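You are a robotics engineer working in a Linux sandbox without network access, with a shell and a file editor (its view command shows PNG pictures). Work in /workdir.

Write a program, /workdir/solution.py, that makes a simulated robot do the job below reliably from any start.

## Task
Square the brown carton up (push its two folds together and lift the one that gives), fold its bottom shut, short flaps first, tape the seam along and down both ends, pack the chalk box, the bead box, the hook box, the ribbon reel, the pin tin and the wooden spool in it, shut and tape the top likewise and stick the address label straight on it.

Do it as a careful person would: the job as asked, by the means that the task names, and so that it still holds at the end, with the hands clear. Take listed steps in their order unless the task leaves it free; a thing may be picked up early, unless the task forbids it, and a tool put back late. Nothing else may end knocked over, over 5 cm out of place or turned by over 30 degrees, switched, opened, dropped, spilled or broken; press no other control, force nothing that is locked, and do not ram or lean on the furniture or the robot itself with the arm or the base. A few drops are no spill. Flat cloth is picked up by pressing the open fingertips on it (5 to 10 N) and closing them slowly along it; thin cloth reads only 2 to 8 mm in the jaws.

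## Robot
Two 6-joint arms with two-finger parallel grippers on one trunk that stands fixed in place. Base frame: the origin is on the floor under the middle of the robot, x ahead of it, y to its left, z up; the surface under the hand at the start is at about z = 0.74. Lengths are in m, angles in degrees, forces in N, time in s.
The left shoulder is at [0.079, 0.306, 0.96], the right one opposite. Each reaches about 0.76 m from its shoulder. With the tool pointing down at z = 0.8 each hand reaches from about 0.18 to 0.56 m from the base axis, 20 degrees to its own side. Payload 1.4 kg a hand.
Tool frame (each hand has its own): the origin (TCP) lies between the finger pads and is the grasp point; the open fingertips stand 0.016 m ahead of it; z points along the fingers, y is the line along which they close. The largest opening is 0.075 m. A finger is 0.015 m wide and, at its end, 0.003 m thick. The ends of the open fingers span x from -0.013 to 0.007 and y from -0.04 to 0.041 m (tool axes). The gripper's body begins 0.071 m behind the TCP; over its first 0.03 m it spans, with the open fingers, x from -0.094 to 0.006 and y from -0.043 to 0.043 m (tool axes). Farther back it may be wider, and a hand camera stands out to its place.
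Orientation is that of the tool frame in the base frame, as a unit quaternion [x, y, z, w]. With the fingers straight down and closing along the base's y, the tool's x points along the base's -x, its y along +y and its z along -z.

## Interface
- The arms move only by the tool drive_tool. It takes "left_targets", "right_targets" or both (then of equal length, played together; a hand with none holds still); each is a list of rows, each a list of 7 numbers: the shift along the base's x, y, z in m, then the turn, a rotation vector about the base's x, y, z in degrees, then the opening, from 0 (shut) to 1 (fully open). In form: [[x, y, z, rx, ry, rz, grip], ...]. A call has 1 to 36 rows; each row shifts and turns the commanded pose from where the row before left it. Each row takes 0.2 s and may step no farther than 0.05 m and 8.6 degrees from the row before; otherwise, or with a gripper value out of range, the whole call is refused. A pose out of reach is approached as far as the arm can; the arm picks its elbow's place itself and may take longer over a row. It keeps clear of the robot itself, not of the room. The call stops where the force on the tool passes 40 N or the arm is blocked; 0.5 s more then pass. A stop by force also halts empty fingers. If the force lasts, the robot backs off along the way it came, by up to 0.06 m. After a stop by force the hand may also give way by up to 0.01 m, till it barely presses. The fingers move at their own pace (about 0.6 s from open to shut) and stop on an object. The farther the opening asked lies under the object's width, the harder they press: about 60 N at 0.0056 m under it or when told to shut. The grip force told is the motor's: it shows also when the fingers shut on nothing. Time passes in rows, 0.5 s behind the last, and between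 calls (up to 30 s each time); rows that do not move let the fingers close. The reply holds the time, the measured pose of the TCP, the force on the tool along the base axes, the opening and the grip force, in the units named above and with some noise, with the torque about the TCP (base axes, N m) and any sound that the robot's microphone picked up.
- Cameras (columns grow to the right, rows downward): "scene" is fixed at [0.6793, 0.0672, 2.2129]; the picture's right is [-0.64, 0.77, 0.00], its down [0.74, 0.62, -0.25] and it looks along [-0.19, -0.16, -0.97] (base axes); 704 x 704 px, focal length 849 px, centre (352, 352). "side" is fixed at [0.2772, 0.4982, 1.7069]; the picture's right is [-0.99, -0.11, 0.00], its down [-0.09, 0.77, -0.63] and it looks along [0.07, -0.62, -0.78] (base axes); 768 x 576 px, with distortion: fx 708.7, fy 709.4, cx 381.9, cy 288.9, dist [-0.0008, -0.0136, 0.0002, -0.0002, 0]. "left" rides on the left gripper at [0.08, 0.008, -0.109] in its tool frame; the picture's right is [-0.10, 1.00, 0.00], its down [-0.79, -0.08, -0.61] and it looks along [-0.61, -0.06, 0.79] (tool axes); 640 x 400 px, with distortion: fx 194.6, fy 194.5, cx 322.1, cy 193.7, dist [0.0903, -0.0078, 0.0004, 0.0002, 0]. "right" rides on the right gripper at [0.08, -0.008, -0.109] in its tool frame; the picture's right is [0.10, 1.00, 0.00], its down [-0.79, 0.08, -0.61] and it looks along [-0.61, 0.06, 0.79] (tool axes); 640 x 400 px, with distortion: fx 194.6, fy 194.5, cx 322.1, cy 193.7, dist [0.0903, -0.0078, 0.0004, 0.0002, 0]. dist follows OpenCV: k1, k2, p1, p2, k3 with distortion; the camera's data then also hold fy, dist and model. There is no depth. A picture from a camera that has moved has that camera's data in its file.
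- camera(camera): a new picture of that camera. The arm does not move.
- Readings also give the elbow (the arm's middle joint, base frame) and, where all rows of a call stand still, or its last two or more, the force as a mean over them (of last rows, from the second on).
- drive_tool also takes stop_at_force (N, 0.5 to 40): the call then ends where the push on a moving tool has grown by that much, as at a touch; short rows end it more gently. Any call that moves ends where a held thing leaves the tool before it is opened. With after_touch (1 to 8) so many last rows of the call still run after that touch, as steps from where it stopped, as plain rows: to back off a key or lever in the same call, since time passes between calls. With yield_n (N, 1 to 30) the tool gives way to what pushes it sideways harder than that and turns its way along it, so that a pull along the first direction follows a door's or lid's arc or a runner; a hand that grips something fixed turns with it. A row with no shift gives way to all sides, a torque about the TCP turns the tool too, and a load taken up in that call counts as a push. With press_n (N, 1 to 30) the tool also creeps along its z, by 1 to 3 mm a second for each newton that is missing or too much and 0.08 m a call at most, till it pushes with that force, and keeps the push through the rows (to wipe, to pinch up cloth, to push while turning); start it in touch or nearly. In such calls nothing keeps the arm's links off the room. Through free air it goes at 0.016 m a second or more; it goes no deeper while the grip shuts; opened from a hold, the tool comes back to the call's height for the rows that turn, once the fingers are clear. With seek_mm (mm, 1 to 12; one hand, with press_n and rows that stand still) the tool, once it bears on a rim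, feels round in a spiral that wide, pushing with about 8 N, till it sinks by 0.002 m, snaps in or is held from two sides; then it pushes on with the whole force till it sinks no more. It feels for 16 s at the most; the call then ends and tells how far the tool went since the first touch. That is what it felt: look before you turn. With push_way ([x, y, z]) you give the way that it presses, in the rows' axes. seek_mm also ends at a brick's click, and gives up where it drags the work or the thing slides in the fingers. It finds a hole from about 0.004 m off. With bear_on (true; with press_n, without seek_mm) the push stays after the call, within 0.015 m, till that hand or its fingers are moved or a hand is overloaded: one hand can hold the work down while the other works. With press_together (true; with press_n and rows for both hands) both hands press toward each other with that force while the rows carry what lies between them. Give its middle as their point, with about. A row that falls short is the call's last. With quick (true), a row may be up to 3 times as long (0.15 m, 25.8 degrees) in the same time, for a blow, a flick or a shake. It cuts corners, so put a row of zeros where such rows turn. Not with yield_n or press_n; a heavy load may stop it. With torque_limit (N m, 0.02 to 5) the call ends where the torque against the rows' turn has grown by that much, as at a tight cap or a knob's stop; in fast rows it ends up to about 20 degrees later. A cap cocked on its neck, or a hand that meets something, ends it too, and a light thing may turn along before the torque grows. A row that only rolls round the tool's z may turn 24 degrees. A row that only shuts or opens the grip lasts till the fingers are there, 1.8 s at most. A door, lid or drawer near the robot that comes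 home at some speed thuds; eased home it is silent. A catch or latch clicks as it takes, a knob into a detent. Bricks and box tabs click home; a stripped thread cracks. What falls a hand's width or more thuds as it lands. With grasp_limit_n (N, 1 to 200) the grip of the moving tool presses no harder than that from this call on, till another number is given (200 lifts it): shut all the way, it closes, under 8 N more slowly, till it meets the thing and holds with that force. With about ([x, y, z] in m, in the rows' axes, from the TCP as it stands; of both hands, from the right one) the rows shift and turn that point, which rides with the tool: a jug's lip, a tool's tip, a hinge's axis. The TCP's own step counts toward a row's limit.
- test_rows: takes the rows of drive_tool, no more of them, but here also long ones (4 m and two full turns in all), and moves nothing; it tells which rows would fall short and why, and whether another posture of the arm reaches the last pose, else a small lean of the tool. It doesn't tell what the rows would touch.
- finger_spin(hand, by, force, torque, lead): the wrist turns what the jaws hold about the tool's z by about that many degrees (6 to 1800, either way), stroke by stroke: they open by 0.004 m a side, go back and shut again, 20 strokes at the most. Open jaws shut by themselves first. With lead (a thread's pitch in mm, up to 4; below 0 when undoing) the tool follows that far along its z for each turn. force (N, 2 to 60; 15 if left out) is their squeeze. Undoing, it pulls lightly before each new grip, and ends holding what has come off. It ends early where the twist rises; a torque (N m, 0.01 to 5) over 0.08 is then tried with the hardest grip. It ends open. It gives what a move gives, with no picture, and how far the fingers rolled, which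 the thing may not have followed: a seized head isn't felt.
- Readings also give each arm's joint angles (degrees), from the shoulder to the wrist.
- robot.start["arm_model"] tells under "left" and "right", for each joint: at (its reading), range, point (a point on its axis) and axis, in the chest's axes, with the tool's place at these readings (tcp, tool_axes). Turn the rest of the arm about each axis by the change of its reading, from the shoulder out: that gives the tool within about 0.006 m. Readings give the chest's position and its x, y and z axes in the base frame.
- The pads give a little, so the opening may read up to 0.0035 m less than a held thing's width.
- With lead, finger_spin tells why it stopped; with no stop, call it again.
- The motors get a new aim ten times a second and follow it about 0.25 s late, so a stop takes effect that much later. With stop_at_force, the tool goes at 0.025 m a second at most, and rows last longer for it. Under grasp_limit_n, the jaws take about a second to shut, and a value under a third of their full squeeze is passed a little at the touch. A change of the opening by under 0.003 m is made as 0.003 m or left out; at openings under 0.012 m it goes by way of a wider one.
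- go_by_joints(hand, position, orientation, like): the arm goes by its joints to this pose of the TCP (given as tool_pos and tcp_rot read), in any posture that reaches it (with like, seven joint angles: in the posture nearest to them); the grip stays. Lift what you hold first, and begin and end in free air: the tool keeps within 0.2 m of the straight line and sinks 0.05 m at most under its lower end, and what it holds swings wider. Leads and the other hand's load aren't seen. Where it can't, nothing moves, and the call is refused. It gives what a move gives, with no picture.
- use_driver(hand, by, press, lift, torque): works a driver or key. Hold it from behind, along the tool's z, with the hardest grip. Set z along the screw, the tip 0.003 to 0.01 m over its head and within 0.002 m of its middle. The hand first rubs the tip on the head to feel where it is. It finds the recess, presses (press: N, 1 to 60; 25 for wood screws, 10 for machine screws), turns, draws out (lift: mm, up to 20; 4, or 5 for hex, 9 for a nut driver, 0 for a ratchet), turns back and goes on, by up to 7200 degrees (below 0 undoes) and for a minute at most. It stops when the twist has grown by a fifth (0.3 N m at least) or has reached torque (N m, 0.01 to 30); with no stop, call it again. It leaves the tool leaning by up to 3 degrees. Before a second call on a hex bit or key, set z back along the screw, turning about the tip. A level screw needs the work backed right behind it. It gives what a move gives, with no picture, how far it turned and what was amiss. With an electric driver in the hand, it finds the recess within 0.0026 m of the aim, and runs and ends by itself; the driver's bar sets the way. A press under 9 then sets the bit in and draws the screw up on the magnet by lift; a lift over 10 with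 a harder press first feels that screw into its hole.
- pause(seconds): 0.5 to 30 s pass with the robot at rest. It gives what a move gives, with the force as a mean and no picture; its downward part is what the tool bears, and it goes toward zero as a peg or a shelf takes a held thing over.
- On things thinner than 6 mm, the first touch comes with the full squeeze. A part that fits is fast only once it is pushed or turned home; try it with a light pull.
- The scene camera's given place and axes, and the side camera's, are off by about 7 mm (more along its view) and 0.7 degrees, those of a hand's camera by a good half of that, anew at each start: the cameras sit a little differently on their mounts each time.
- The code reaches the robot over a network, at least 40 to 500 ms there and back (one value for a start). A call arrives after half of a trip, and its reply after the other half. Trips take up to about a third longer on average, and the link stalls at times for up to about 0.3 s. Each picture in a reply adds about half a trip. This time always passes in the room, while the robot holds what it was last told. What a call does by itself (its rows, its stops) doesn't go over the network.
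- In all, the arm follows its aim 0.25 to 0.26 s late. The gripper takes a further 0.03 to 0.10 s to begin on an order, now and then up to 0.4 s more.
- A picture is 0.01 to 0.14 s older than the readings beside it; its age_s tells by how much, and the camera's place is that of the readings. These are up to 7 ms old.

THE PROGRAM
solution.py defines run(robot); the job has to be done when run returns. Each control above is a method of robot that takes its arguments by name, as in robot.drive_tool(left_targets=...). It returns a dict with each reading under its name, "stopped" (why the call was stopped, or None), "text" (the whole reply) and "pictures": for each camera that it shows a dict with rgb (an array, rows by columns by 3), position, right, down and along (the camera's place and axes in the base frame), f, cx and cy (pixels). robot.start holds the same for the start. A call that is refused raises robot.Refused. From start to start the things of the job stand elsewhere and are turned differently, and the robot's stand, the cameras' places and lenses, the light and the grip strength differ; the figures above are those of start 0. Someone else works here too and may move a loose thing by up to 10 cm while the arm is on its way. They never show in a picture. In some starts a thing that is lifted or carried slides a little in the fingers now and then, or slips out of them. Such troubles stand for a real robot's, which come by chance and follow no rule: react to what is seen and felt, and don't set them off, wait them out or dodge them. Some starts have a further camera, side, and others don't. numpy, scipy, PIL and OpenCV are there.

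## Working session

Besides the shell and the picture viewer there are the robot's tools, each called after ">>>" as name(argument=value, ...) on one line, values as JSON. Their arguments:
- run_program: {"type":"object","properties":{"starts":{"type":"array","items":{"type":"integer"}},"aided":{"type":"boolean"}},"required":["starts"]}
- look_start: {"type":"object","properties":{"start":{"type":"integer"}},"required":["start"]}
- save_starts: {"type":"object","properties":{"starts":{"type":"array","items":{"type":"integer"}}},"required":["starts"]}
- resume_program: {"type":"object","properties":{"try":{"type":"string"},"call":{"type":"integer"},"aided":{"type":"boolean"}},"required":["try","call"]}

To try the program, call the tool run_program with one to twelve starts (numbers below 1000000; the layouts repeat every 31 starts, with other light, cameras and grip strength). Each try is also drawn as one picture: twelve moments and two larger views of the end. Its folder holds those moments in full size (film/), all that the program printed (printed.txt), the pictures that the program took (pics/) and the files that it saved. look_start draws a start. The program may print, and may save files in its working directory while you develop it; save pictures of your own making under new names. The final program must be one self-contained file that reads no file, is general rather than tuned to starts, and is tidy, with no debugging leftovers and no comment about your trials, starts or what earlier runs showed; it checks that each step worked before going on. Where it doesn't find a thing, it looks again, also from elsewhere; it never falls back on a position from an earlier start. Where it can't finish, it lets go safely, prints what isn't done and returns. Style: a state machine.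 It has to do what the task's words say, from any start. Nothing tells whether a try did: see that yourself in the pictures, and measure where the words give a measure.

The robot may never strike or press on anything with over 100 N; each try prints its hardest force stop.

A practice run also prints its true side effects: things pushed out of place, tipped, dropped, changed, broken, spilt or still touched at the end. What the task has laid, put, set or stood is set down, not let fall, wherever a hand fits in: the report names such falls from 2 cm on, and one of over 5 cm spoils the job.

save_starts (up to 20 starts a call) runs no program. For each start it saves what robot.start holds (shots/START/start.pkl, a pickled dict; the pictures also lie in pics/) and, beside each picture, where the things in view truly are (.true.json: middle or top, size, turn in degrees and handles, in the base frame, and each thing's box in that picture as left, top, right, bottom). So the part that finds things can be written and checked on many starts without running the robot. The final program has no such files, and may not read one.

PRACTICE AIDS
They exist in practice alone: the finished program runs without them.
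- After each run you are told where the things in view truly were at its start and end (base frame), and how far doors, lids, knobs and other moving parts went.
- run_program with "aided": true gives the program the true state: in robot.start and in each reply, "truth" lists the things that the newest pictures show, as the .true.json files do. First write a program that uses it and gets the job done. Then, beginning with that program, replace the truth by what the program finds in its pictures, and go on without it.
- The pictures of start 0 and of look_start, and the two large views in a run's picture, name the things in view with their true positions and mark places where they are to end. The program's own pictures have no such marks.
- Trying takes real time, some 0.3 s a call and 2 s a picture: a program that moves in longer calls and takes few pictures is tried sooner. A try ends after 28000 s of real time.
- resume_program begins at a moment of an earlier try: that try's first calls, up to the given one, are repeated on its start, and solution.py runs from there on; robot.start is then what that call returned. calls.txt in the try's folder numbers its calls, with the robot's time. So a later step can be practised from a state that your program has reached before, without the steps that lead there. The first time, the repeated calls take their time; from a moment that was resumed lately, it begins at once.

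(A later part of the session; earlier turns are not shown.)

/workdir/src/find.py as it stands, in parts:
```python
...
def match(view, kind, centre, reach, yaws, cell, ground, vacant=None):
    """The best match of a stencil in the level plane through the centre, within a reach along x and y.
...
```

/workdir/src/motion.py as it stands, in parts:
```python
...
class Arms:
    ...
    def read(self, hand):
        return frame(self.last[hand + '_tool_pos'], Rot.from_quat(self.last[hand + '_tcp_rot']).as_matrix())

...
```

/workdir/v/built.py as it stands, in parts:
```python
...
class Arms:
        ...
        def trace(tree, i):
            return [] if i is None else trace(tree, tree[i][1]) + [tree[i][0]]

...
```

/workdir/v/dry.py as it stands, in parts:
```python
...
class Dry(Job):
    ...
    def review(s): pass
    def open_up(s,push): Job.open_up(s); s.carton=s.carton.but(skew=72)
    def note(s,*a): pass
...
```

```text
truly, parts that move: brown carton left bottom flap turns from 90 (shut) to 0 (open) degrees: 0 at the start, -0.3 to 162.9 on the way, 89.7 at the end; brown carton front bottom flap turns from 90 (shut) to 0 (open) degrees: 0 at the start, -2.5 to 90.3 on the way, 90 at the end; brown carton left wall turns from 90 (shut) to 0 (open) degrees: 2 at the start, 2 to 89.7 on the way, 88.3 at the end; brown carton left top flap turns from 90 (shut) to 0 (open) degrees: 0 at the start, -1 to 146.6 on the way, 89.9 at the end; brown carton front top flap turns from 90 (shut) to 0 (open) degrees: 0 at the start, -1.5 to 90.3 on the way, 90.2 at the end; brown carton back wall turns from 90 (shut) to 0 (open) degrees: 178 at the start, 90.3 to 178 on the way, 91.7 at the end; brown carton back bottom flap turns from 90 (shut) to 0 (open) degrees: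 0 at the start, -6 to 90.3 on the way, 90 at the end; brown carton back top flap turns from 90 (shut) to 0 (open) degrees: 0 at the start, -0.6 to 90.3 on the way, 90.3 at the end
Trouble in stow: stopped in row 10 (right hand): the held thing left the tool; the commanded pose is now the measured one
Trouble in fetch: the fingers missed the pin tin
Done.

start 130: the program ran to its end; ended at 1844 s after 1029 calls; force stops 0; side effects: none; picture: runs/112_start130/film.png
truly, at the start (base frame, m): brown carton middle [0.445, -0.075, 0.742], turned -90.0 degrees; chalk box middle [0.365, 0.114, 0.752], turned 66.0 degrees; brown carton inside top [0.401, -0.075, 0.818], turned -90.0 degrees; bead box middle [0.616, 0.064, 0.757], turned -132.0 degrees; hook box middle [0.585, 0.239, 0.75], turned -30.0 degrees; ribbon reel middle [0.358, 0.268, 0.754], turned -32.0 degrees; pin tin middle [0.445, 0.255, 0.753], turned 84.0 degrees; wooden spool middle [0.503, 0.115, 0.76], turned -125.0 degrees; address label middle [0.687, 0.207, 0.815], turned -105.0 degrees; brown carton left bottom flap middle [0.36, -0.04, 0.748], turned to 0.0 degrees (shut 90.0, open 0.0); brown carton front bottom flap middle [0.356, -0.075, 0.742], turned to 0.0 degrees (shut 90.0, open 0.0); brown carton left wall middle [0.445, -0.04, 0.748], turned to 2.0 degrees (shut 90.0, open 0.0); brown carton back bottom flap middle [0.356, -0.225, 0.751], turned to 0.0 degrees (shut 90.0, open 0.0); brown carton back wall middle [0.445, -0.225, 0.751], turned to 178.0 degrees (shut 90.0, open 0.0); brown carton left top flap middle [0.53, -0.04, 0.748], turned to 0.0 degrees (shut 90.0, open 0.0); brown carton front top flap middle [0.534, -0.076, 0.742], turned to 0.0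 degrees (shut 90.0, open 0.0)
truly, at the end (base frame, m): brown carton middle [0.59, -0.147, 0.792], turned -47.0 degrees; chalk box middle [0.601, -0.218, 0.759], turned 128.0 degrees; bead box middle [0.564, -0.168, 0.76], turned -54.0 degrees; hook box middle [0.517, -0.131, 0.757], turned -43.0 degrees; ribbon reel middle [0.485, -0.178, 0.761], turned 147.0 degrees; pin tin middle [0.55, -0.252, 0.76], turned 85.0 degrees; wooden spool middle [0.518, -0.217, 0.764], turned -171.0 degrees; address label middle [0.521, -0.227, 0.845], turned -138.0 degrees; spool rod middle [0.455, 0.363, 0.794], turned -87.0 degrees; cone holder middle [0.36, 0.413, 0.757], turned -87.0 degrees; cone holder middle [0.362, 0.353, 0.757], turned -87.0 degrees; cone holder middle [0.357, 0.473, 0.757], turned -87.0 degrees; spool rod middle [0.497, 0.364, 0.794], turned -87.0 degrees; cone holder middle [0.354, 0.533, 0.757], turned -87.0 degrees; spool rod middle [0.539, 0.366, 0.794], turned -87.0 degrees; rod block middle [0.55, 0.367, 0.754], turned -87.0 degrees
truly, parts that move: brown carton left bottom flap turns from 90 (shut) to 0 (open) degrees: 0 at the start, -0.9 to 166.5 on the way, 89.7 at the end; brown carton front bottom flap turns from 90 (shut) to 0 (open) degrees: 0 at the start, -3.6 to 90.3 on the way, 90 at the end; brown carton left wall turns from 90 (shut) to 0 (open) degrees: 2 at the start, 2 to 89.7 on the way, 88.1 at the end; brown carton back bottom flap turns from 90 (shut) to 0 (open) degrees: 0 at the start, -2 to 90.3 on the way, 90 at the end; brown carton back wall turns from 90 (shut) to 0 (open) degrees: 178 at the start, 90.3 to 178 on the way, 91.9 at the end; brown carton left top flap turns from 90 (shut) to 0 (open) degrees: 0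 at the start, 0 to 146.5 on the way, 90 at the end; brown carton front top flap turns from 90 (shut) to 0 (open) degrees: 0 at the start, -3.1 to 90.3 on the way, 90.2 at the end; brown carton back top flap turns from 90 (shut) to 0 (open) degrees: 0 at the start, -0.3 to 90.3 on the way, 90.3 at the end
Trouble in fetch: stopped in row 6 (left hand): the held thing left the tool; the commanded pose is now the measured one
Trouble in fetch: stopped in row 1 (left hand): the held thing left the tool; the commanded pose is now the measured one
Trouble in tape: the tape does not run along the whole seam and down both ends
Trouble in tape: the tape does not run along the whole seam and down both ends
Done.

start 131: the program ran to its end; ended at 1492 s after 916 calls; force stops 0; side effects: none; picture: runs/112_start131/film.png
truly, at the start (base frame, m): brown carton middle [0.423, -0.133, 0.742], turned -100.0 degrees; chalk box middle [0.292, -0.003, 0.752], turned 77.0 degrees; brown carton inside top [0.379, -0.125, 0.818], turned -100.0 degrees; bead box middle [0.37, 0.099, 0.757], turned -84.0 degrees; hook box middle [0.428, 0.221, 0.75], turned -94.0 degrees; ribbon reel middle [0.299, 0.092, 0.754], turned -174.0 degrees; pin tin middle [0.346, 0.204, 0.753], turned 79.0 degrees; wooden spool middle [0.55, 0.004, 0.76], turned 68.0 degrees; address label middle [0.507, 0.119, 0.815], turned -94.0 degrees; cone holder middle [0.298, 0.437, 0.757], turned -90.0 degrees; cone holder middle [0.298, 0.497, 0.757], turned -90.0 degrees; cone holder middle [0.298, 0.377, 0.757], turned -90.0 degrees; brown carton back bottom flap middle [0.309, -0.264, 0.751], turned to 0.0 degrees (shut 90.0, open 0.0); brown carton back wall middle [0.396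, -0.28, 0.751], turned to 178.0 degrees (shut 90.0, open 0.0); brown carton front bottom flap middle [0.336, -0.117, 0.742], turned to 0.0 degrees (shut 90.0, open 0.0); brown carton left bottom flap middle [0.346, -0.083, 0.748], turned to 0.0 degrees (shut 90.0, open 0.0)
truly, at the end (base frame, m): brown carton middle [0.546, -0.155, 0.792], turned -54.0 degrees; chalk box middle [0.551, -0.226, 0.759], turned 118.0 degrees; brown carton inside top [0.484, -0.199, 0.748], turned -54.0 degrees; bead box middle [0.52, -0.173, 0.76], turned 133.0 degrees; hook box middle [0.482, -0.123, 0.757], turned -50.0 degrees; ribbon reel middle [0.445, -0.162, 0.761], turned 160.0 degrees; pin tin middle [0.5, -0.258, 0.76], turned -76.0 degrees; wooden spool middle [0.468, -0.216, 0.764], turned 24.0 degrees; address label middle [0.461, -0.222, 0.845], turned -145.0 degrees; spool rod middle [0.391, 0.322, 0.794], turned -90.0 degrees; spool rod middle [0.433, 0.322, 0.794], turned -90.0 degrees; cone holder middle [0.298, 0.437, 0.757], turned -90.0 degrees; cone holder middle [0.298, 0.377, 0.757], turned -90.0 degrees; cone holder middle [0.298, 0.497, 0.757], turned -90.0 degrees; cone holder middle [0.298, 0.317, 0.757], turned -90.0 degrees; spool rod middle [0.475, 0.322, 0.794], turned -90.0 degrees
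truly, parts that move: brown carton back bottom flap turns from 90 (shut) to 0 (open) degrees: 0 at the start, -1.5 to 90.3 on the way, 90 at the end; brown carton back wall turns from 90 (shut) to 0 (open) degrees: 178 at the start, 90.1 to 178 on the way, 92 at the end; brown carton front bottom flap turns from 90 (shut) to 0 (open) degrees: 0 at the start, -4.3 to 90.3 on the way, 90 at the end; brown carton left bottom flap turns from 90 (shut) to 0 (open) degrees: 0 at the start, -1.3 to 165.5 on the way, 89.7 at the end; brown carton left wall turns from 90 (shut) to 0 (open) degrees: 2 at the start, 2 to 89.9 on the way, 88 at the end; brown carton left top flap turns from 90 (shut) to 0 (open) degrees: 0 at the start, -0.3 to 146.5 on the way, 90 at the end; brown carton front top flap turns from 90 (shut) to 0 (open) degrees: 0 at the start, -0.3 to 90.3 on the way, 90.2 at the end; brown carton back top flap turns from 90 (shut) to 0 (open) degrees: 0 at the start, -1.7 to 90.3 on the way, 90.3 at the end
Trouble in stow: stopped in row 9 (right hand): the held thing left the tool; the commanded pose is now the measured one
Done.

start 135: the program ran to its end; ended at 1721 s after 919 calls; force stops 0; side effects: none; picture: runs/112_start135/film.png
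truly, at the start (base frame, m): chalk box middle [0.635, 0.079, 0.752], turned -32.0 degrees; brown carton inside top [0.454, -0.024, 0.818], turned -114.0 degrees; bead box middle [0.425, 0.212, 0.757], turned -33.0 degrees; hook box middle [0.324, 0.136, 0.75], turned -121.0 degrees; ribbon reel middle [0.511, 0.133, 0.754], turned 117.0 degrees; pin tin middle [0.528, 0.236, 0.753], turned 87.0 degrees; wooden spool middle [0.577, 0.321, 0.76], turned -61.0 degrees; address label middle [0.619, 0.213, 0.815], turned -87.0 degrees; spool rod middle [0.415, 0.375, 0.794], turned -84.0 degrees; cone holder middle [0.323, 0.359, 0.757], turned -84.0 degrees; brown carton back bottom flap middle [0.352, -0.143, 0.751], turned to 0.0 degrees (shut 90.0, open 0.0); spool rod middle [0.456, 0.379, 0.794], turned -84.0 degrees; brown carton left bottom flap middle [0.432, 0.024, 0.748], turned to 0.0 degrees (shut 90.0, open 0.0); brown carton front bottom flap middle [0.414, -0.006, 0.742], turned to 0.0 degrees (shut 90.0, open 0.0); spool rod middle [0.498, 0.384, 0.794], turned -84.0 degrees; cone holder middle [0.316, 0.419, 0.757], turned -84.0 degrees
truly, at the end (base frame, m): brown carton middle [0.59, -0.167, 0.792], turned -47.0 degrees; chalk box middle [0.602, -0.236, 0.759], turned 128.0 degrees; brown carton inside top [0.534, -0.219, 0.748], turned -47.0 degrees; bead box middle [0.563, -0.188, 0.76], turned 132.0 degrees; hook box middle [0.518, -0.142, 0.757], turned 143.0 degrees; ribbon reel middle [0.483, -0.195, 0.761], turned -124.0 degrees; pin tin middle [0.553, -0.27, 0.76], turned 18.0 degrees; wooden spool middle [0.518, -0.235, 0.764], turned -36.0 degrees; address label middle [0.517, -0.244, 0.845], turned -138.0 degrees; spool rod middle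 [0.415, 0.375, 0.794], turned -84.0 degrees; spool rod middle [0.456, 0.379, 0.794], turned -84.0 degrees; cone holder middle [0.316, 0.419, 0.757], turned -84.0 degrees; cone holder middle [0.323, 0.359, 0.757], turned -84.0 degrees; cone holder middle [0.309, 0.479, 0.757], turned -84.0 degrees; spool rod middle [0.498, 0.384, 0.794], turned -84.0 degrees; cone holder middle [0.303, 0.538, 0.757], turned -84.0 degrees
truly, parts that move: brown carton back bottom flap turns from 90 (shut) to 0 (open) degrees: 0 at the start, -2.4 to 90.3 on the way, 90 at the end; brown carton left bottom flap turns from 90 (shut) to 0 (open) degrees: 0 at the start, -1.6 to 164.1 on the way, 89.7 at the end; brown carton front bottom flap turns from 90 (shut) to 0 (open) degrees: 0 at the start, -3.2 to 90.3 on the way, 90 at the end; brown carton left wall turns from 90 (shut) to 0 (open) degrees: 2 at the start, 2 to 89.7 on the way, 88.6 at the end; brown carton back wall turns from 90 (shut) to 0 (open) degrees: 178 at the start, 90.3 to 178 on the way, 91.4 at the end; brown carton left top flap turns from 90 (shut) to 0 (open) degrees: 0 at the start, -0.9 to 146.5 on the way, 90 at the end; brown carton front top flap turns from 90 (shut) to 0 (open) degrees: 0 at the start, -1.5 to 90.3 on the way, 90.2 at the end; brown carton back top flap turns from 90 (shut) to 0 (open) degrees: 0 at the start, 0 to 90.4 on the way, 90.3 at the end
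Trouble in fetch: the fingers missed the chalk box
Trouble in fetch: the chalk box is not where it was seen
Trouble in take_gun: stopped in row 7 (right hand): the held thing left the tool; the commanded pose is now the measured one
Done.

start 136: the program ran to its end; ended at 2486 s after 1095 calls; force stops 0; side effects: none; picture: runs/112_start136/film.png
truly, at the start (base frame, m): brown carton middle [0.429, -0.178, 0.742], turned -89.0 degrees; chalk box middle [0.448, 0.167, 0.752], turned -74.0 degrees; brown carton inside top [0.384, -0.178, 0.818], turned -89.0 degrees; bead box middle [0.423, -0.014, 0.757], turned -129.0 degrees; hook box middle [0.615, -0.03, 0.75], turned 65.0 degrees; ribbon reel middle [0.563, 0.081, 0.754], turned -67.0 degrees; pin tin middle [0.348, 0.027, 0.753], turned 24.0 degrees; wooden spool middle [0.379, 0.144, 0.76], turned -7.0 degrees; address label middle [0.661, 0.132, 0.815], turned -88.0 degrees; brown carton left bottom flap middle [0.343, -0.144, 0.748], turned to 0.0 degrees (shut 90.0, open 0.0); brown carton front bottom flap middle [0.34, -0.179, 0.742], turned to 0.0 degrees (shut 90.0, open 0.0); brown carton left wall middle [0.428, -0.142, 0.748], turned to 2.0 degrees (shut 90.0, open 0.0); cone holder middle [0.381, 0.396, 0.757], turned -96.0 degrees; cone holder middle [0.387, 0.455, 0.757], turned -96.0 degrees; cone holder middle [0.374, 0.336, 0.757], turned -96.0 degrees; brown carton back bottom flap middle [0.343, -0.329, 0.751], turned to 0.0 degrees (shut 90.0, open 0.0)
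truly, at the end (base frame, m): brown carton middle [0.547, -0.161, 0.792], turned -51.0 degrees; chalk box middle [0.561, -0.24, 0.759], turned -58.0 degrees; brown carton inside top [0.487, -0.21, 0.748], turned -51.0 degrees; bead box middle [0.522, -0.187, 0.76], turned -54.0 degrees; hook box middle [0.475, -0.137, 0.757], turned 132.0 degrees; ribbon reel middle [0.438, -0.178, 0.761], turned -97.0 degrees; pin tin middle [0.505, -0.271, 0.76], turned 16.0 degrees; address label middle [0.468, -0.236, 0.845], turned -140.0 degrees; cone holder middle [0.381, 0.396, 0.757], turned -96.0 degrees; cone holder middle [0.387, 0.455, 0.757], turned -96.0 degrees; cone holder middle [0.374, 0.336, 0.757], turned -96.0 degrees; spool rod middle [0.461, 0.271, 0.794], turned -96.0 degrees; cone holder middle [0.368, 0.276, 0.757], turned -96.0 degrees; felt pad middle [0.395, 0.531, 0.744], turned -96.0 degrees; spool rod middle [0.502, 0.267, 0.794], turned -96.0 degrees; thread guide bar middle [0.479, 0.485, 0.746], turned -96.0 degrees
truly, parts that move: brown carton left bottom flap turns from 90 (shut) to 0 (open) degrees: 0 at the start, -1.2 to 165.2 on the way, 89.7 at the end; brown carton front bottom flap turns from 90 (shut) to 0 (open) degrees: 0 at the start, -3.3 to 90.4 on the way, 90 at the end; brown carton left wall turns from 90 (shut) to 0 (open) degrees: 2 at the start, 2 to 90 on the way, 87.9 at the end; brown carton back bottom flap turns from 90 (shut) to 0 (open) degrees: 0 at the start, -1.7 to 90.3 on the way, 90 at the end; brown carton left top flap turns from 90 (shut) to 0 (open) degrees: 0 at the start, -1.1 to 146.6 on the way, 90 at the end; brown carton front top flap turns from 90 (shut) to 0 (open) degrees: 0 at the start, -0.3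 to 90.3 on the way, 90.2 at the end; brown carton back wall turns from 90 (shut) to 0 (open) degrees: 178 at the start, 90 to 178 on the way, 92.1 at the end; brown carton back top flap turns from 90 (shut) to 0 (open) degrees: 0 at the start, -1.5 to 90.4 on the way, 90.3 at the end
Trouble in tape: the tape has not taken hold
Trouble in fetch: the fingers missed the chalk box
Trouble in fetch: the bead box is not where it was seen
Trouble in tape: stopped in row 29 (right hand): the held thing left the tool; the commanded pose is now the measured one
Trouble in take_gun: the tape gun is not where it was seen
Trouble in take_gun: the tape gun is not where it was seen
Trouble in take_gun: the tape gun is not where it was seen
Done.
```

```bash
cd /workdir; cp solution.py bak/solution112.py; cp -r src bak/src112; sed -i 's/Job.open_up(s);/Job.open_up(s,push);/' v/dry.py; ls runs/112_start136 runs/112_start136/film; python3 - <<'X'
from PIL import Image
S=[111,118,119,124,125,126,128,130,131,135,136]
import glob
W=Image.new('RGB',(4*400,3*400))
for i,s in enumerate(S):
    f=sorted(glob.glob(f'runs/112_start{s}/film/*'))
    f=[x for x in f if 'end' not in x][-1]
    W.paste(Image.open(f).convert('RGB').resize((400,400)),(i%4*400,i//4*400))
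W.save('v/a.png')
X
sed -n '1,3p;300,303p' runs/112_start136/calls.txt | cut -c1-300
```

```text
runs/112_start136:
calls.txt
film
film.png
pics
printed.txt
solution.py

runs/112_start136/film:
00_0s.png
01_613s.png
02_873s.png
03_1309s.png
04_1476s.png
05_1606s.png
06_1753s.png
07_2010s.png
08_2158s.png
09_2328s.png
10_2369s.png
11_2486s.png
1 1.2 s pause
2 3.6 s drive_tool
3 5.8 s drive_tool
300 552.2 s drive_tool
301 553.3 s drive_tool
302 554.5 s drive_tool
303 555.9 s drive_tool
```

View /workdir/v/a.png

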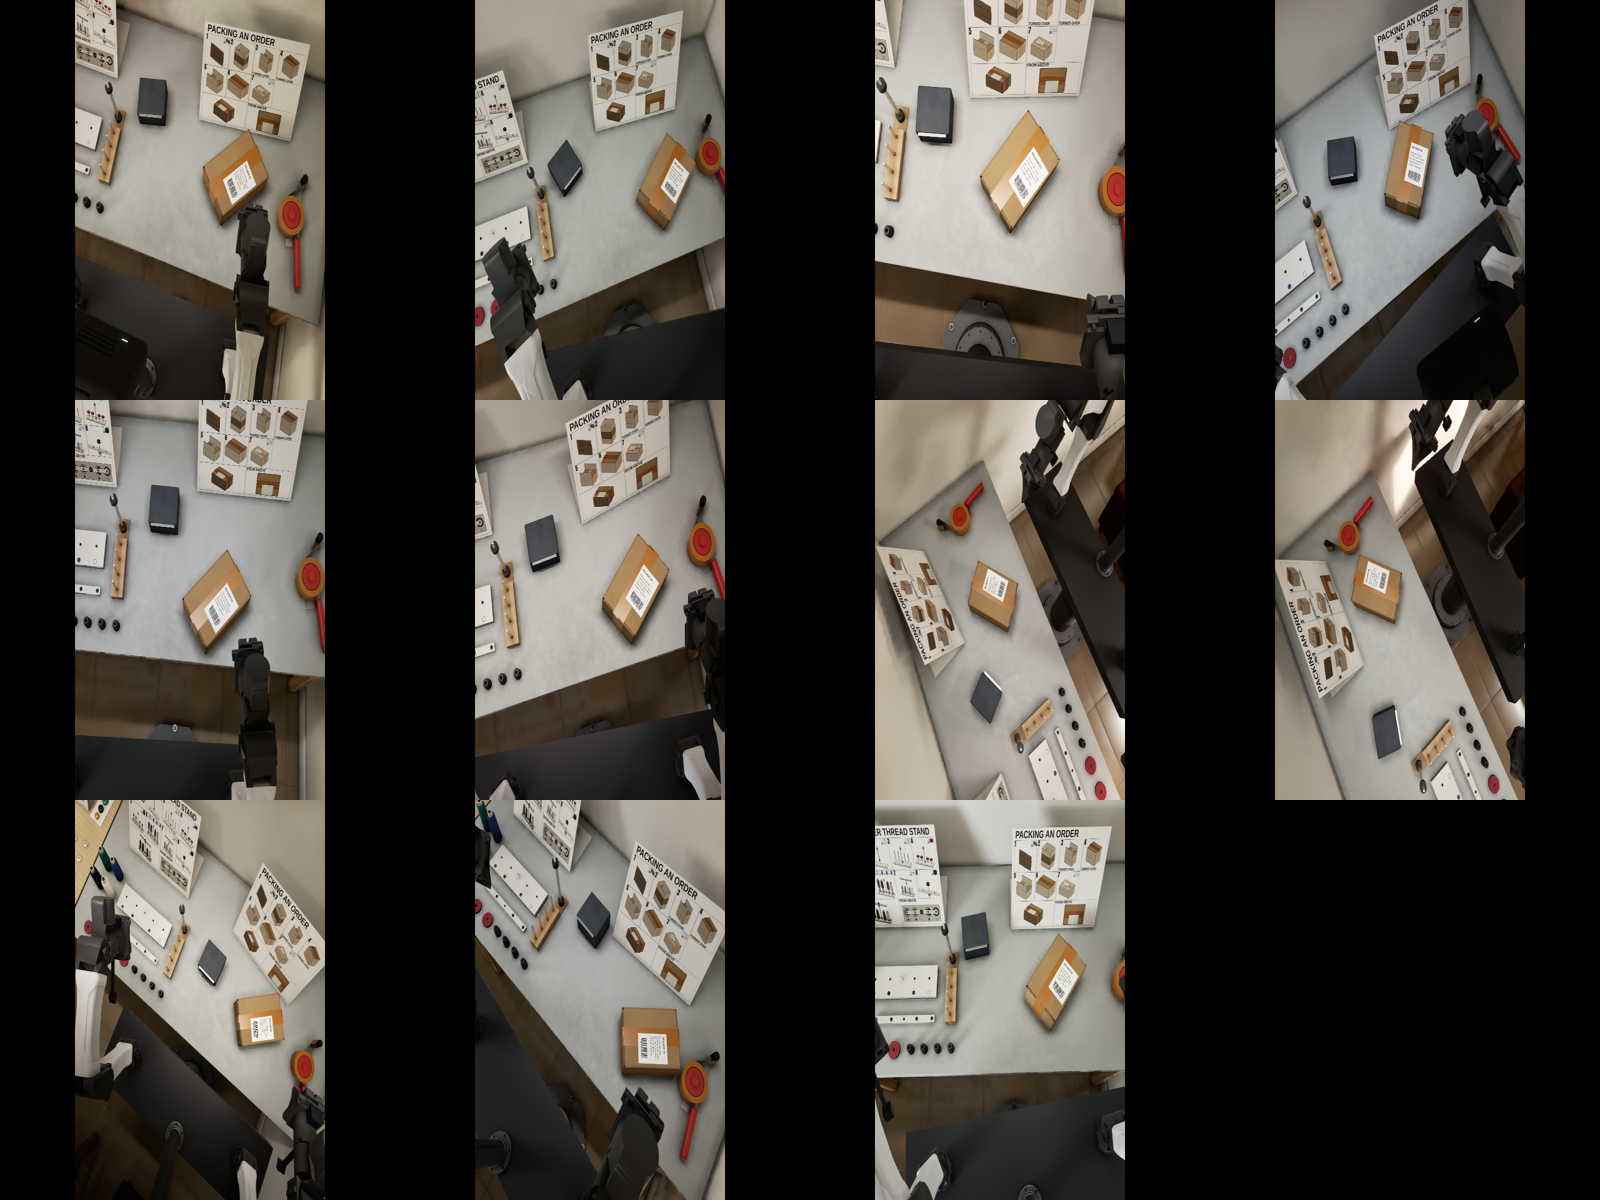

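View /workdir/runs/112_start136/film.png

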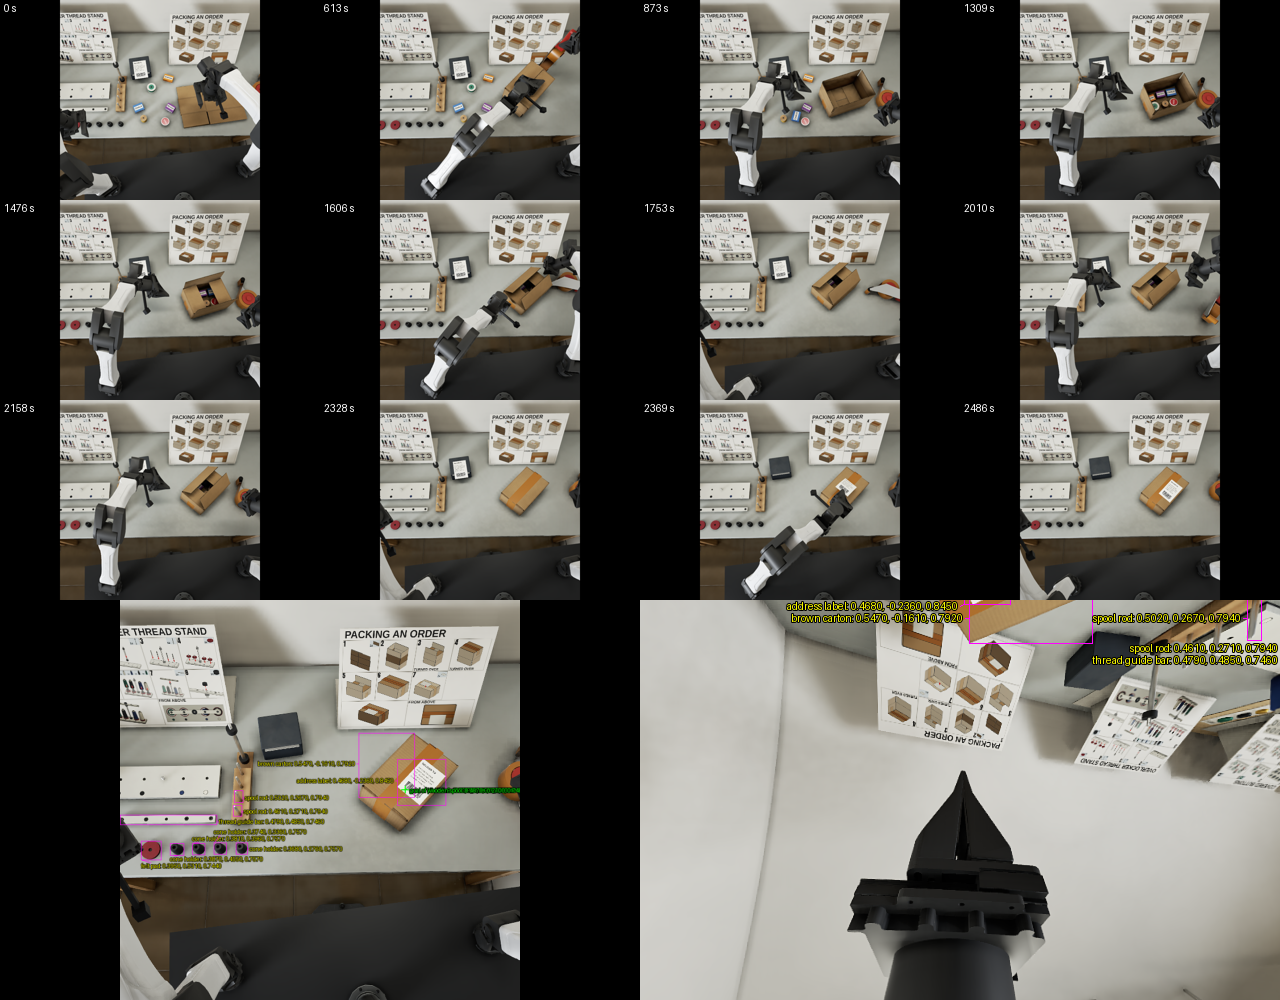

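```bash
cd /workdir && cat src/job5.py; grep -n "LABEL" src/plan.py | head; ls runs/112_start136/pics | wc -l; ls runs/112_start136/pics | tail -4
```

```text
from job4 import *


# ---------------------------------------------------------------- handling the label

class Labeller(Packer):
    """The moves that peel the label off its feeder and stick it on."""

    def peel(self):
        arms = self.arms
        hold = label_hold(*self.required(plan_label(self.room.seen['label'], self.carton, self.room.blocks('label')), 'take the label'))
        self.park(['right'])
        T = on_feeder(self.approach('left', 'label', lambda seen: over_label(on_feeder(seen) @ hold), 0.035)) @ hold
        ahead = unit(T[:3, 2] * (1, 1, 0))
        arms.line('left', shifted(T, -0.035 * ahead), step=0.012)
        arms.settle('left', arms.cmd['left'])
        arms.shift('left', 0.035 * ahead, step=0.008)
        arms.grip('left', 0, grasp_limit_n=60)
        PEEK(self, 'left')
        self.label, arms.load['left'] = hold, np.array([[*apply(inv(hold), (0.01, 0, -0.025)), 0.045]])
        self.room.seen['feeder'] = self.room.seen.pop('label')
        for _ in range(4):
            arms.shift('left', 0.0175 * UP + 0.0035 * ahead, step=0.005)
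            TRACE('peel', arms.force('left'), arms.width('left'), arms.sounds[-2:])
        arms.shift('left', 0.05 * UP)

    def views_of_label(self, place):
        yield self.eyes.look('scene', True)
        for skip in (0, 25, 50):
            if self.eyes.watch('right', place, 0.08, self.around(), skip, distances=(0.24, 0.3)):
                yield self.eyes.look('right', True)

    def show_label(self):
        """Holds the label over the carton and returns the hand's pose on it as it is seen there."""
        C, sight = self.carton, self.eyes.scene_eye - self.carton.top
        L = frame(C.top + 0.046 * sight / sight[2] + 0.04 * UP + 0.008 * C.e, rz(C.yaw))
        self.park(['right'])
        self.go('left', L @ self.label, step=0.02)
        for view in self.views_of_label(L[:3, 3] - 0.035 * UP):
            score, slide = search_hanging(view, between_pads(L, self.label))
            TRACE('hanging', view.camera, score, slide[:2, 3], azimuth(slide[:3, 0]))
            if score > 0.62:
                return inv(slide) @ self.label if abs(azimuth(slide[:3, 0])) > 2.2 else shifted(self.label, -0.5 * slide[:3, 3])
        self.label, self.arms.load['left'] = None, NO_LOAD
        self.room.seen['label'] = self.room.seen.pop('feeder')
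        raise Trouble('the label is not in the fingers')

    def lay_label(self):
        arms, hold = self.arms, self.show_label()
        C = self.unmoved(loose(0.005, 2))
        goal = label_place(C)
        T = goal @ hold
        R = self.required(plan_dab(C, T, self.room.blocks()), 'press the label on')
        arms.travel('right', dab(goal, R, (0.06, 0), 0.06), self.around(), 0)
        arms.line('left', shifted(T, 0.08 * UP + 0.012 * C.e), shifted(T, 0.055 * UP + 0.012 * C.e), step=0.005)
        self.labelled = True
        arms.line('left', shifted(T, 0.005 * UP), step=0.005)
        self.touch('right', dab(goal, R, (0.025, 0)), C.top[2])
        PEEK(self, 'right')
        self.label, arms.load['left'] = None, NO_LOAD
        arms.grip('left', 0.012)
        arms.line('left', shifted(T, 0.008 * UP - 0.04 * C.e), shifted(T, 0.04 * UP - 0.07 * C.e), step=0.008)
        arms.line('right', dab(goal, R, (0.025, 0)), dab(goal, R, (0.025, 0), 0.05), step=0.012)

    def find_label(self):
        C = self.carton
        for view in self.views_of_label(label_place(C)[:3, 3]):
            seen = search(view, 'stuck label', label_place(C)[:3, 3], 0.05, C.yaw, 30, floor=C.top[2])
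            TRACE('stuck', view.camera, seen.score, apply(inv(label_place(C)), seen.place), seen.yaw - C.yaw)
            if seen.score > 0.65:
                return seen.T
        raise Trouble('the label is not to be seen on the carton')

    def dab_label(self):
        """Presses the label on all over. Returns by how much it is askew."""
        C = self.carton
        L, R = self.find_label(), self.required(plan_dab(C, None, self.room.blocks()), 'press the label on')
        spots = [(x, y) for x in (0.01, 0.03, 0.048, -0.01, -0.03, -0.048) for y in (0, -0.027, 0.027)]
        self.go('right', dab(L, R, spots[0], 0.04), 0)
        L = shifted(L, self.touch('right', dab(L, R, spots[0]), C.top[2])[0] * UP)
        for spot in spots:
            self.arms.line('right', *[dab(L, R, spot, *press) for press in ((0.008, 0), (0.003, 0), (0, 3), (0, 7), (0, 7))])
            TRACE('dab', self.arms.force('right'))
            self.arms.line('right', dab(L, R, spot, 0.002), dab(L, R, spot, 0.008))
        self.arms.shift('right', 0.04 * UP)
        return wrap(azimuth(L[:3, 0]) - C.yaw)
700:    return L @ about(vec(LABEL_HELD, 0, 0), turn(cross(UP, hold[:3, 2]), -math.degrees(math.asin(hold[2, 2]))))
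602
993_scene.json
993_scene.png
994_left.json
994_left.png
```

```bash
cd /workdir && cat > tools/ends.py <<'X'
"""ends.py RUN starts... : the last scene/left/right triple of each try"""
import sys,glob
from PIL import Image,ImageDraw
run=sys.argv[1]; S=sys.argv[2:]
W=Image.new('RGB',(1600,(len(S)+1)//2*250))
for i,s in enumerate(S):
    P=sorted(glob.glob(f'/workdir/runs/{run}_start{s}/pics/*.png'),key=lambda p:int(p.split('/')[-1].split('_')[0]))
    k=max(j for j in range(len(P)-2) if 'scene' in P[j] and 'left' in P[j+1] and 'right' in P[j+2])
    for j in (1,2):
        im=Image.open(P[k+j]).convert('RGB').crop((120,20,520,270)); ImageDraw.Draw(im).text((3,3),s,fill='yellow'); W.paste(im,(i%2*800+(j-1)*400,i//2*250))
W.save('/workdir/v/a.png')
X
python3 tools/ends.py 112 111 118 119 124 125 126 128 130 131 135 136; grep -n -A4 "^def label_place" src/plan.py
```

```text
690:def label_place(C):
691-    return frame(C.top - 0.031 * C.f, rz(C.yaw))
692-
693-
694-def label_hold(swing, dip, side):
```

View /workdir/v/a.png

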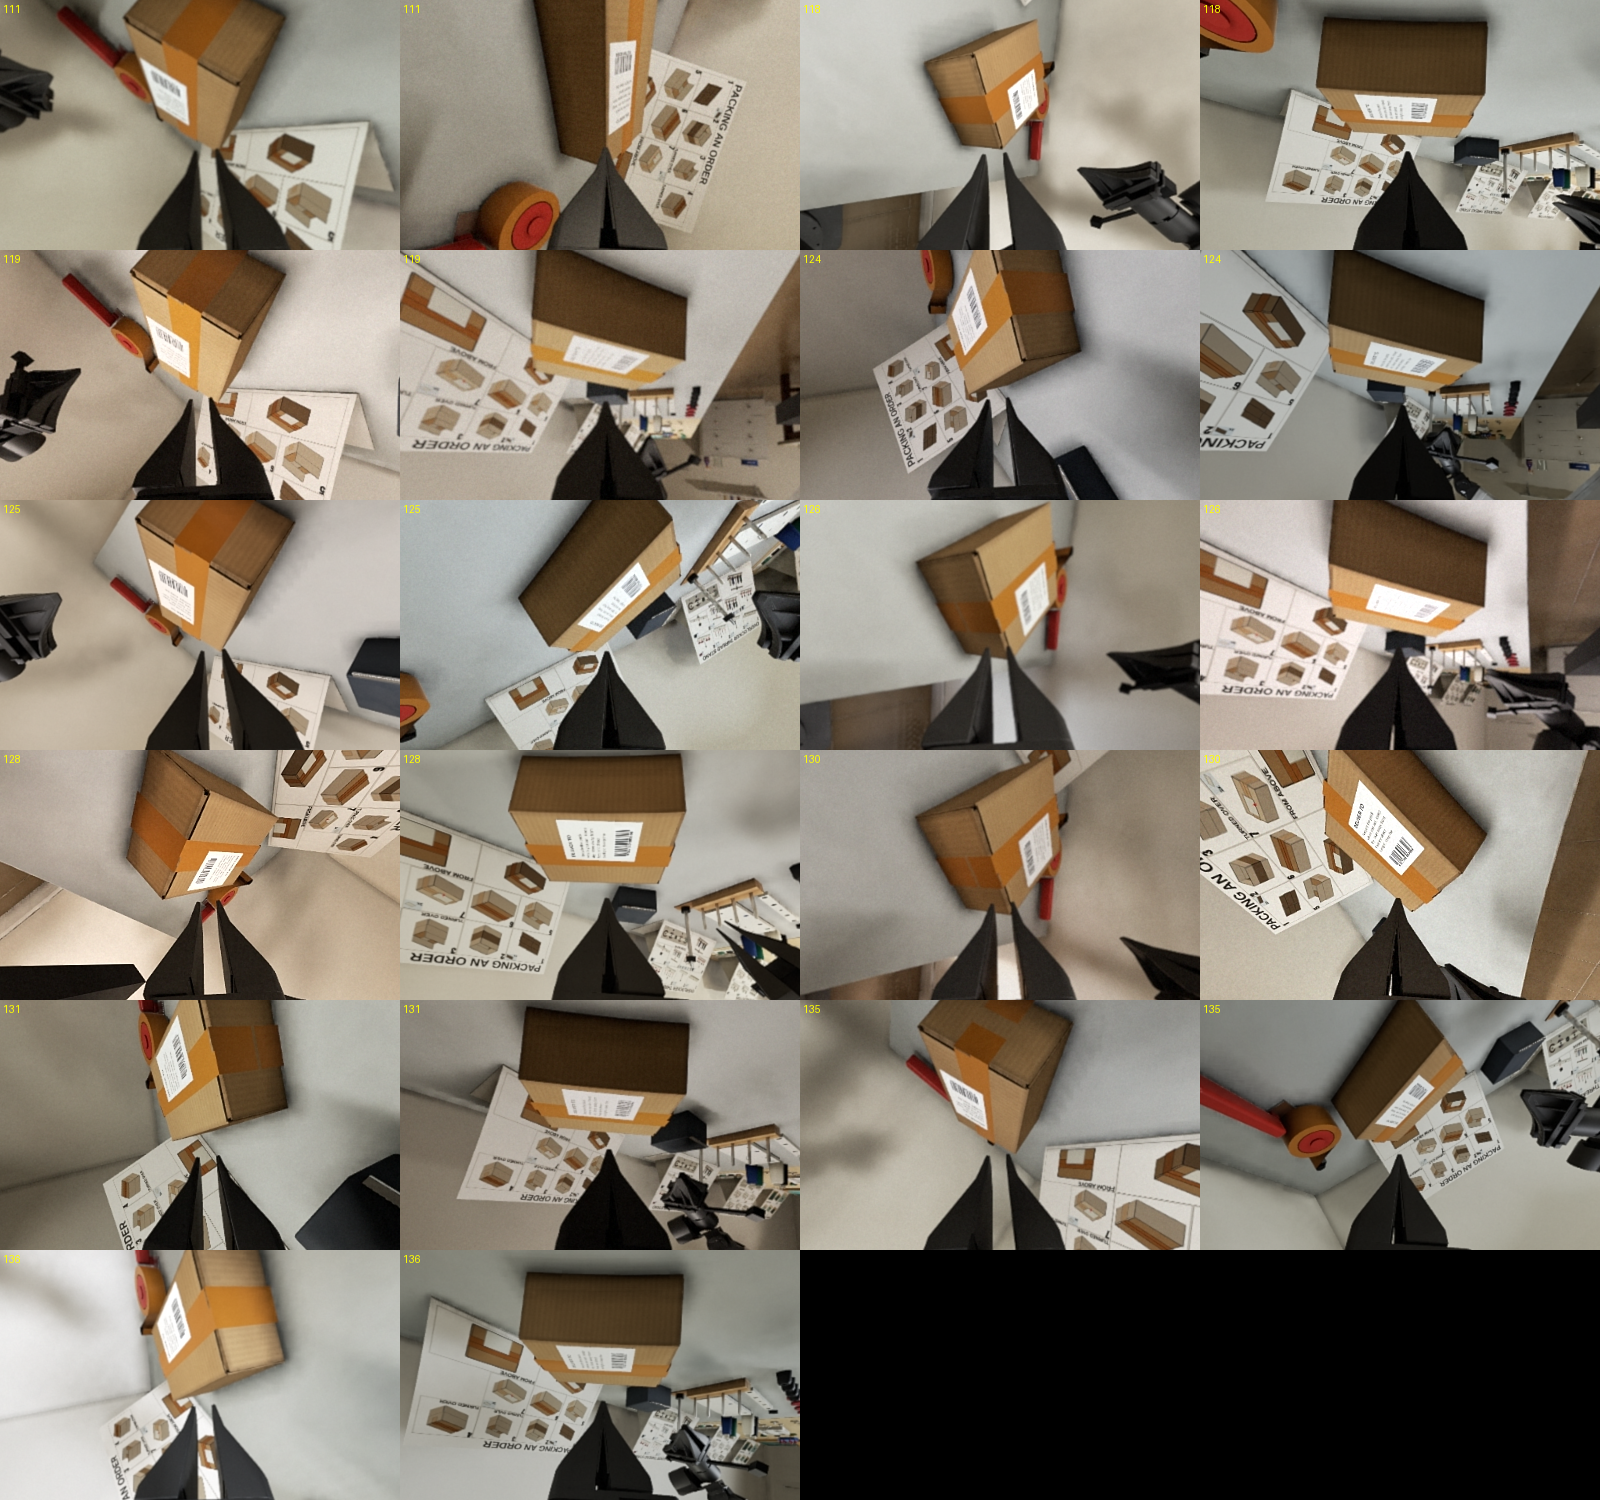

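```bash
cd /workdir && python3 - <<'X'
from PIL import Image
import glob
W=Image.new('RGB',(1500,700))
im=Image.open('runs/112_start136/pics/993_scene.png').convert('RGB')
W.paste(im.crop((375,40,675,235)).resize((1000,650),Image.LANCZOS),(0,0))
P=sorted(glob.glob('/workdir/runs/112_start135/pics/*.png'),key=lambda p:int(p.split('/')[-1].split('_')[0]))
k=max(j for j in range(len(P)-2) if 'scene' in P[j] and 'left' in P[j+1] and 'right' in P[j+2])
W.paste(Image.open(P[k+1]).convert('RGB').crop((230,0,400,180)).resize((500,530),Image.LANCZOS),(1000,0))
W.save('v/a.png')
X
cat runs/10[1-9]_*/trace.txt runs/11[01]_*/trace.txt | grep rips | sort | uniq -c | sort -rn
```

```text
     24     rips [3] [3] [8] [3]
     21     rips [3] [3] [7] [3]
      8     rips [3] [2] [8] [3]
      6     rips [3] [3] [7] [2]
      6     rips [3] [2] [7] [3]
      4     rips [3] [3] [8] [2]
      3     rips [3] [3] [6] [3]
      2     rips [3] [2] [6] [3]
      1     rips [3] [3] [8] [1]
      1     rips [3] [3] [8] [0, 0]
      1     rips [3] [3] [7] [1]
      1     rips [3] [3] [6] [2]
      1     rips [3] [2] [9] [3]
      1     rips [3] [2] [8] [2]
      1     rips [3] [2] [7] [2]
      1     rips [2] [2] [7] [2]
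      1     rips [1, 3] [2] [8] [3]
      1     rips [1, 1, 3] [3] [7] [0]
```

View /workdir/v/a.png

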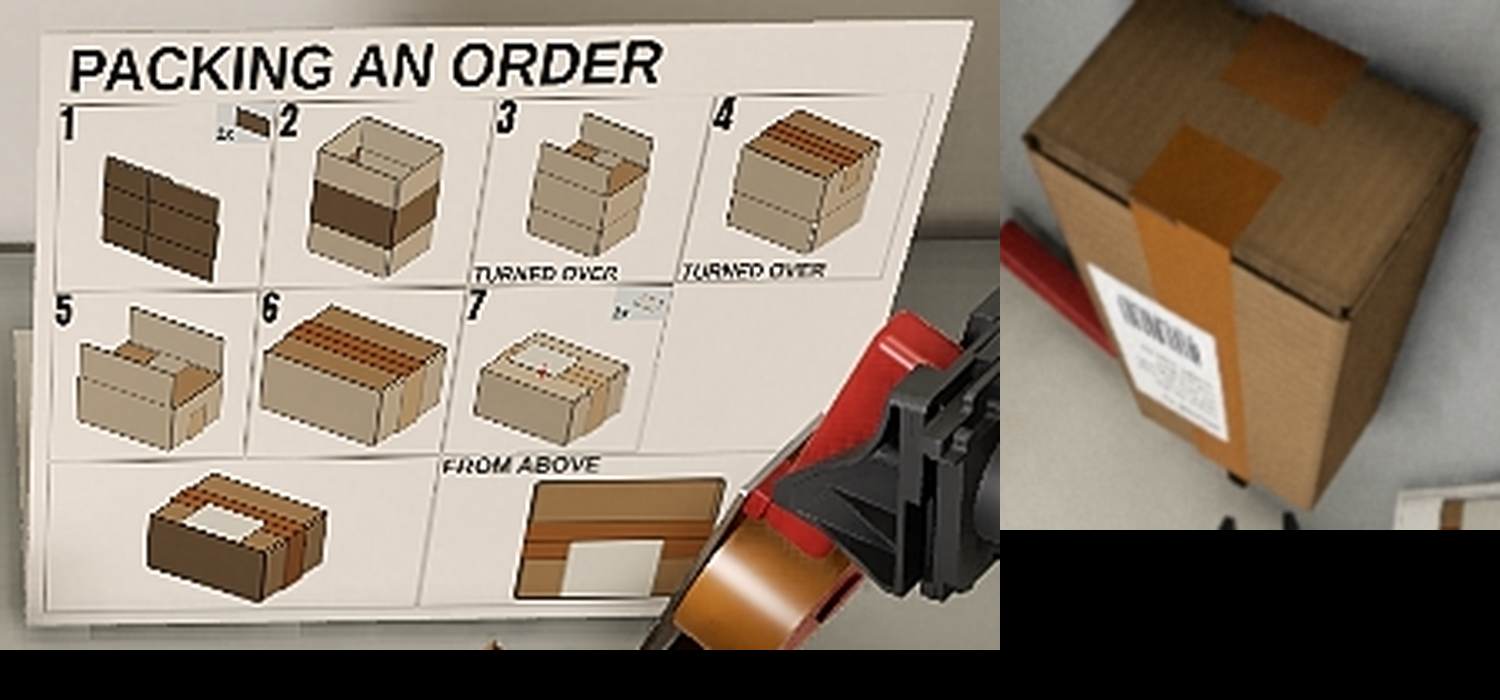

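```bash
cd /workdir && cat > v/firstend.py <<'X'
import sys,glob,re,numpy as np
R=[]
for d in sorted(glob.glob('runs/10[1-9]_*')+glob.glob('runs/11[0-9]_*')):
    try: L=open(d+'/trace.txt').read().split('\n')
    except: continue
    out=[]
    for l in L:
        m=re.match(r'\s+roll \[(.*?)\] \[(.*?)\] (-?\d+) \[(.*)\]',l)
        if m:
            c=np.array(m[1].split(),float); g=np.array(m[2].split(),float)
            s=m[4].replace("'rip'",'R').replace("'snap'",'S').replace(', ','')
            if c[0]>0.12 and c[3]<-2: out.append('%.0fN:%.0f,%.0f,%.0f,%s%s'%(-c[3],g[0]*1e3-127,g[1]*1e3,g[2]*1e3,m[3],s)); z=g[2] if len(out)==1 else z
            elif out and abs(c[0]-0.096)<1e-4: R.append((z,d[5:].replace('_start','/')+' '+' '.join(out)+' top %.0f%s'%(g[2]*1e3,s))); out=[]
R.sort()
for i,(z,l) in enumerate(R):
    if i<4 or i>len(R)-5 or 'S' in l or l.count('R')!=4: print(l)
X
python3 v/firstend.py; grep -n -B1 -A12 "^def taping_margins" src/plan.py; grep -n -A8 "^def working_gun" src/plan.py; grep -n "TAPE_PATH\|ROLL_PATH" src/plan.py | head
```

```text
111/103 6N:6,0,-54,88R 6N:5,1,-44,88R 6N:5,0,-32,88 6N:6,-0,-16,88R top 6R
111/103 6N:3,-0,-53,89R 6N:4,2,-44,88R 6N:3,2,-32,88 6N:3,2,-15,89R top 7R
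110/88 6N:3,1,-52,88R 6N:3,2,-44,88 6N:3,2,-32,88R 6N:2,1,-16,88R top 11R
108/88 6N:5,3,-52,87RSRSR 6N:5,2,-43,87 6N:5,3,-30,87R 6N:4,2,-12,87R top 12R
111/106 6N:7,-8,-51,88R 6N:7,-8,-38,88R 6N:7,-9,-27,88 6N:7,-9,-10,88R top 10
107/78 6N:2,2,-51,88RSRSR 6N:2,3,-42,88 6N:2,3,-31,88R 6N:2,4,-14,88R top 14R
111/102 6N:3,-0,-50,88R 6N:3,-0,-43,88SR 6N:3,-0,-30,88R 6N:3,-1,-13,88R top 18R
111/106 6N:7,-8,-50,88R 6N:7,-8,-39,88R 6N:7,-8,-26,88R 6N:7,-8,-10,88 top 9
108/88 6N:3,-5,-50,88 6N:4,-6,-40,88R 6N:3,-6,-25,88 6N:3,-7,-10,88R top 13R
111/109 6N:4,-3,-50,87R 6N:4,-2,-39,87R 6N:4,-2,-28,87 6N:-1,4,-3,88R top 9
111/120 6N:6,-2,-50,88R 6N:6,-2,-41,88R 6N:6,-1,-30,88 6N:5,2,-8,88R top 9
107/79 6N:4,-3,-49,88R 6N:4,-2,-41,88R 6N:4,-2,-29,88 6N:4,-1,-11,88R top 8
101/42 6N:7,-4,-49,87 6N:6,-6,-38,87 6N:6,-6,-27,87 6N:7,-8,-12,87 top 19
107/69 6N:3,-5,-49,88R 6N:2,-3,-39,88 6N:3,-3,-29,88R 6N:1,-2,-11,88 top 5
111/112 6N:4,-2,-49,88R 6N:4,0,-39,88R 6N:4,0,-26,88 6N:3,0,-9,88R top 10
111/106 6N:7,-8,-48,88R 6N:7,-8,-40,88R 6N:8,-8,-26,88R 6N:8,-8,-10,88 top 9
111/120 6N:6,-6,-48,87R 6N:7,-6,-40,87R 6N:7,-6,-27,87 6N:6,-6,-12,87R top 11
111/106 6N:7,-6,-48,88R 6N:7,-5,-37,88R 6N:7,-5,-26,88 6N:7,-5,-10,88R top 12
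111/115 6N:5,-2,-47,87 6N:5,-2,-39,88R 6N:4,-1,-28,87 6N:5,0,-12,87R top 11R
109/84 6N:7,-4,-47,87R 6N:6,-4,-37,87R 6N:6,-5,-27,87 6N:6,-5,-10,87R top 11R
111/115 6N:6,-4,-46,87R 6N:6,-4,-35,87R 6N:6,-4,-24,87 6N:6,-5,-9,87R top 13R
107/64 6N:2,-6,-46,88R 6N:2,-7,-37,88R 6N:2,-6,-24,88 6N:2,-6,-8,88R top 16R
101/37 6N:8,-3,-44,87R 6N:8,-2,-34,88 6N:8,-2,-22,87R 6N:-0,4,1,89R top 10
803-
804:def taping_margins(C, blocks):
805-    for place in ((0.16, -0.06, 88), (-0.13, -0.055, 38)):
806-        yield comfort({'right': working_gun(C, *place) @ WORK_HOLD}, 0.02, blocks, gun_load(WORK_HOLD)[:-1])
807-    yield comfort({'left': paddle_pose(C, (0, 10))}, 0, blocks)
808-    yield plan_paddle(C, blocks)[0]
809-    yield plan_steady(C, blocks)[0]
810-
811-
812-def sealing_margins(C, blocks):
813-    yield from taping_margins(C, blocks)
814-    for k in 'FN':
815-        yield plan_bend(C.but(L=85, R=85, N=40 * (k == 'F')), k, BEND[k], blocks)[0] + 2
816-
448:def working_gun(C, along, up, slope):
449-    """The gun with its roller over the seam and its handle rising toward the left at a slope."""
450-    c, s = cos_sin(slope)
451-    u, v = c * C.e - s * UP, s * C.e + c * UP
452-    return frame(C.top + along * C.e + up * UP, np.column_stack([u, v, cross(u, v)])) @ frame(-ROLLER)
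453-
454-
455-PALM_SIDE = vec(-0.044, 0.043, -0.075)
456-
```

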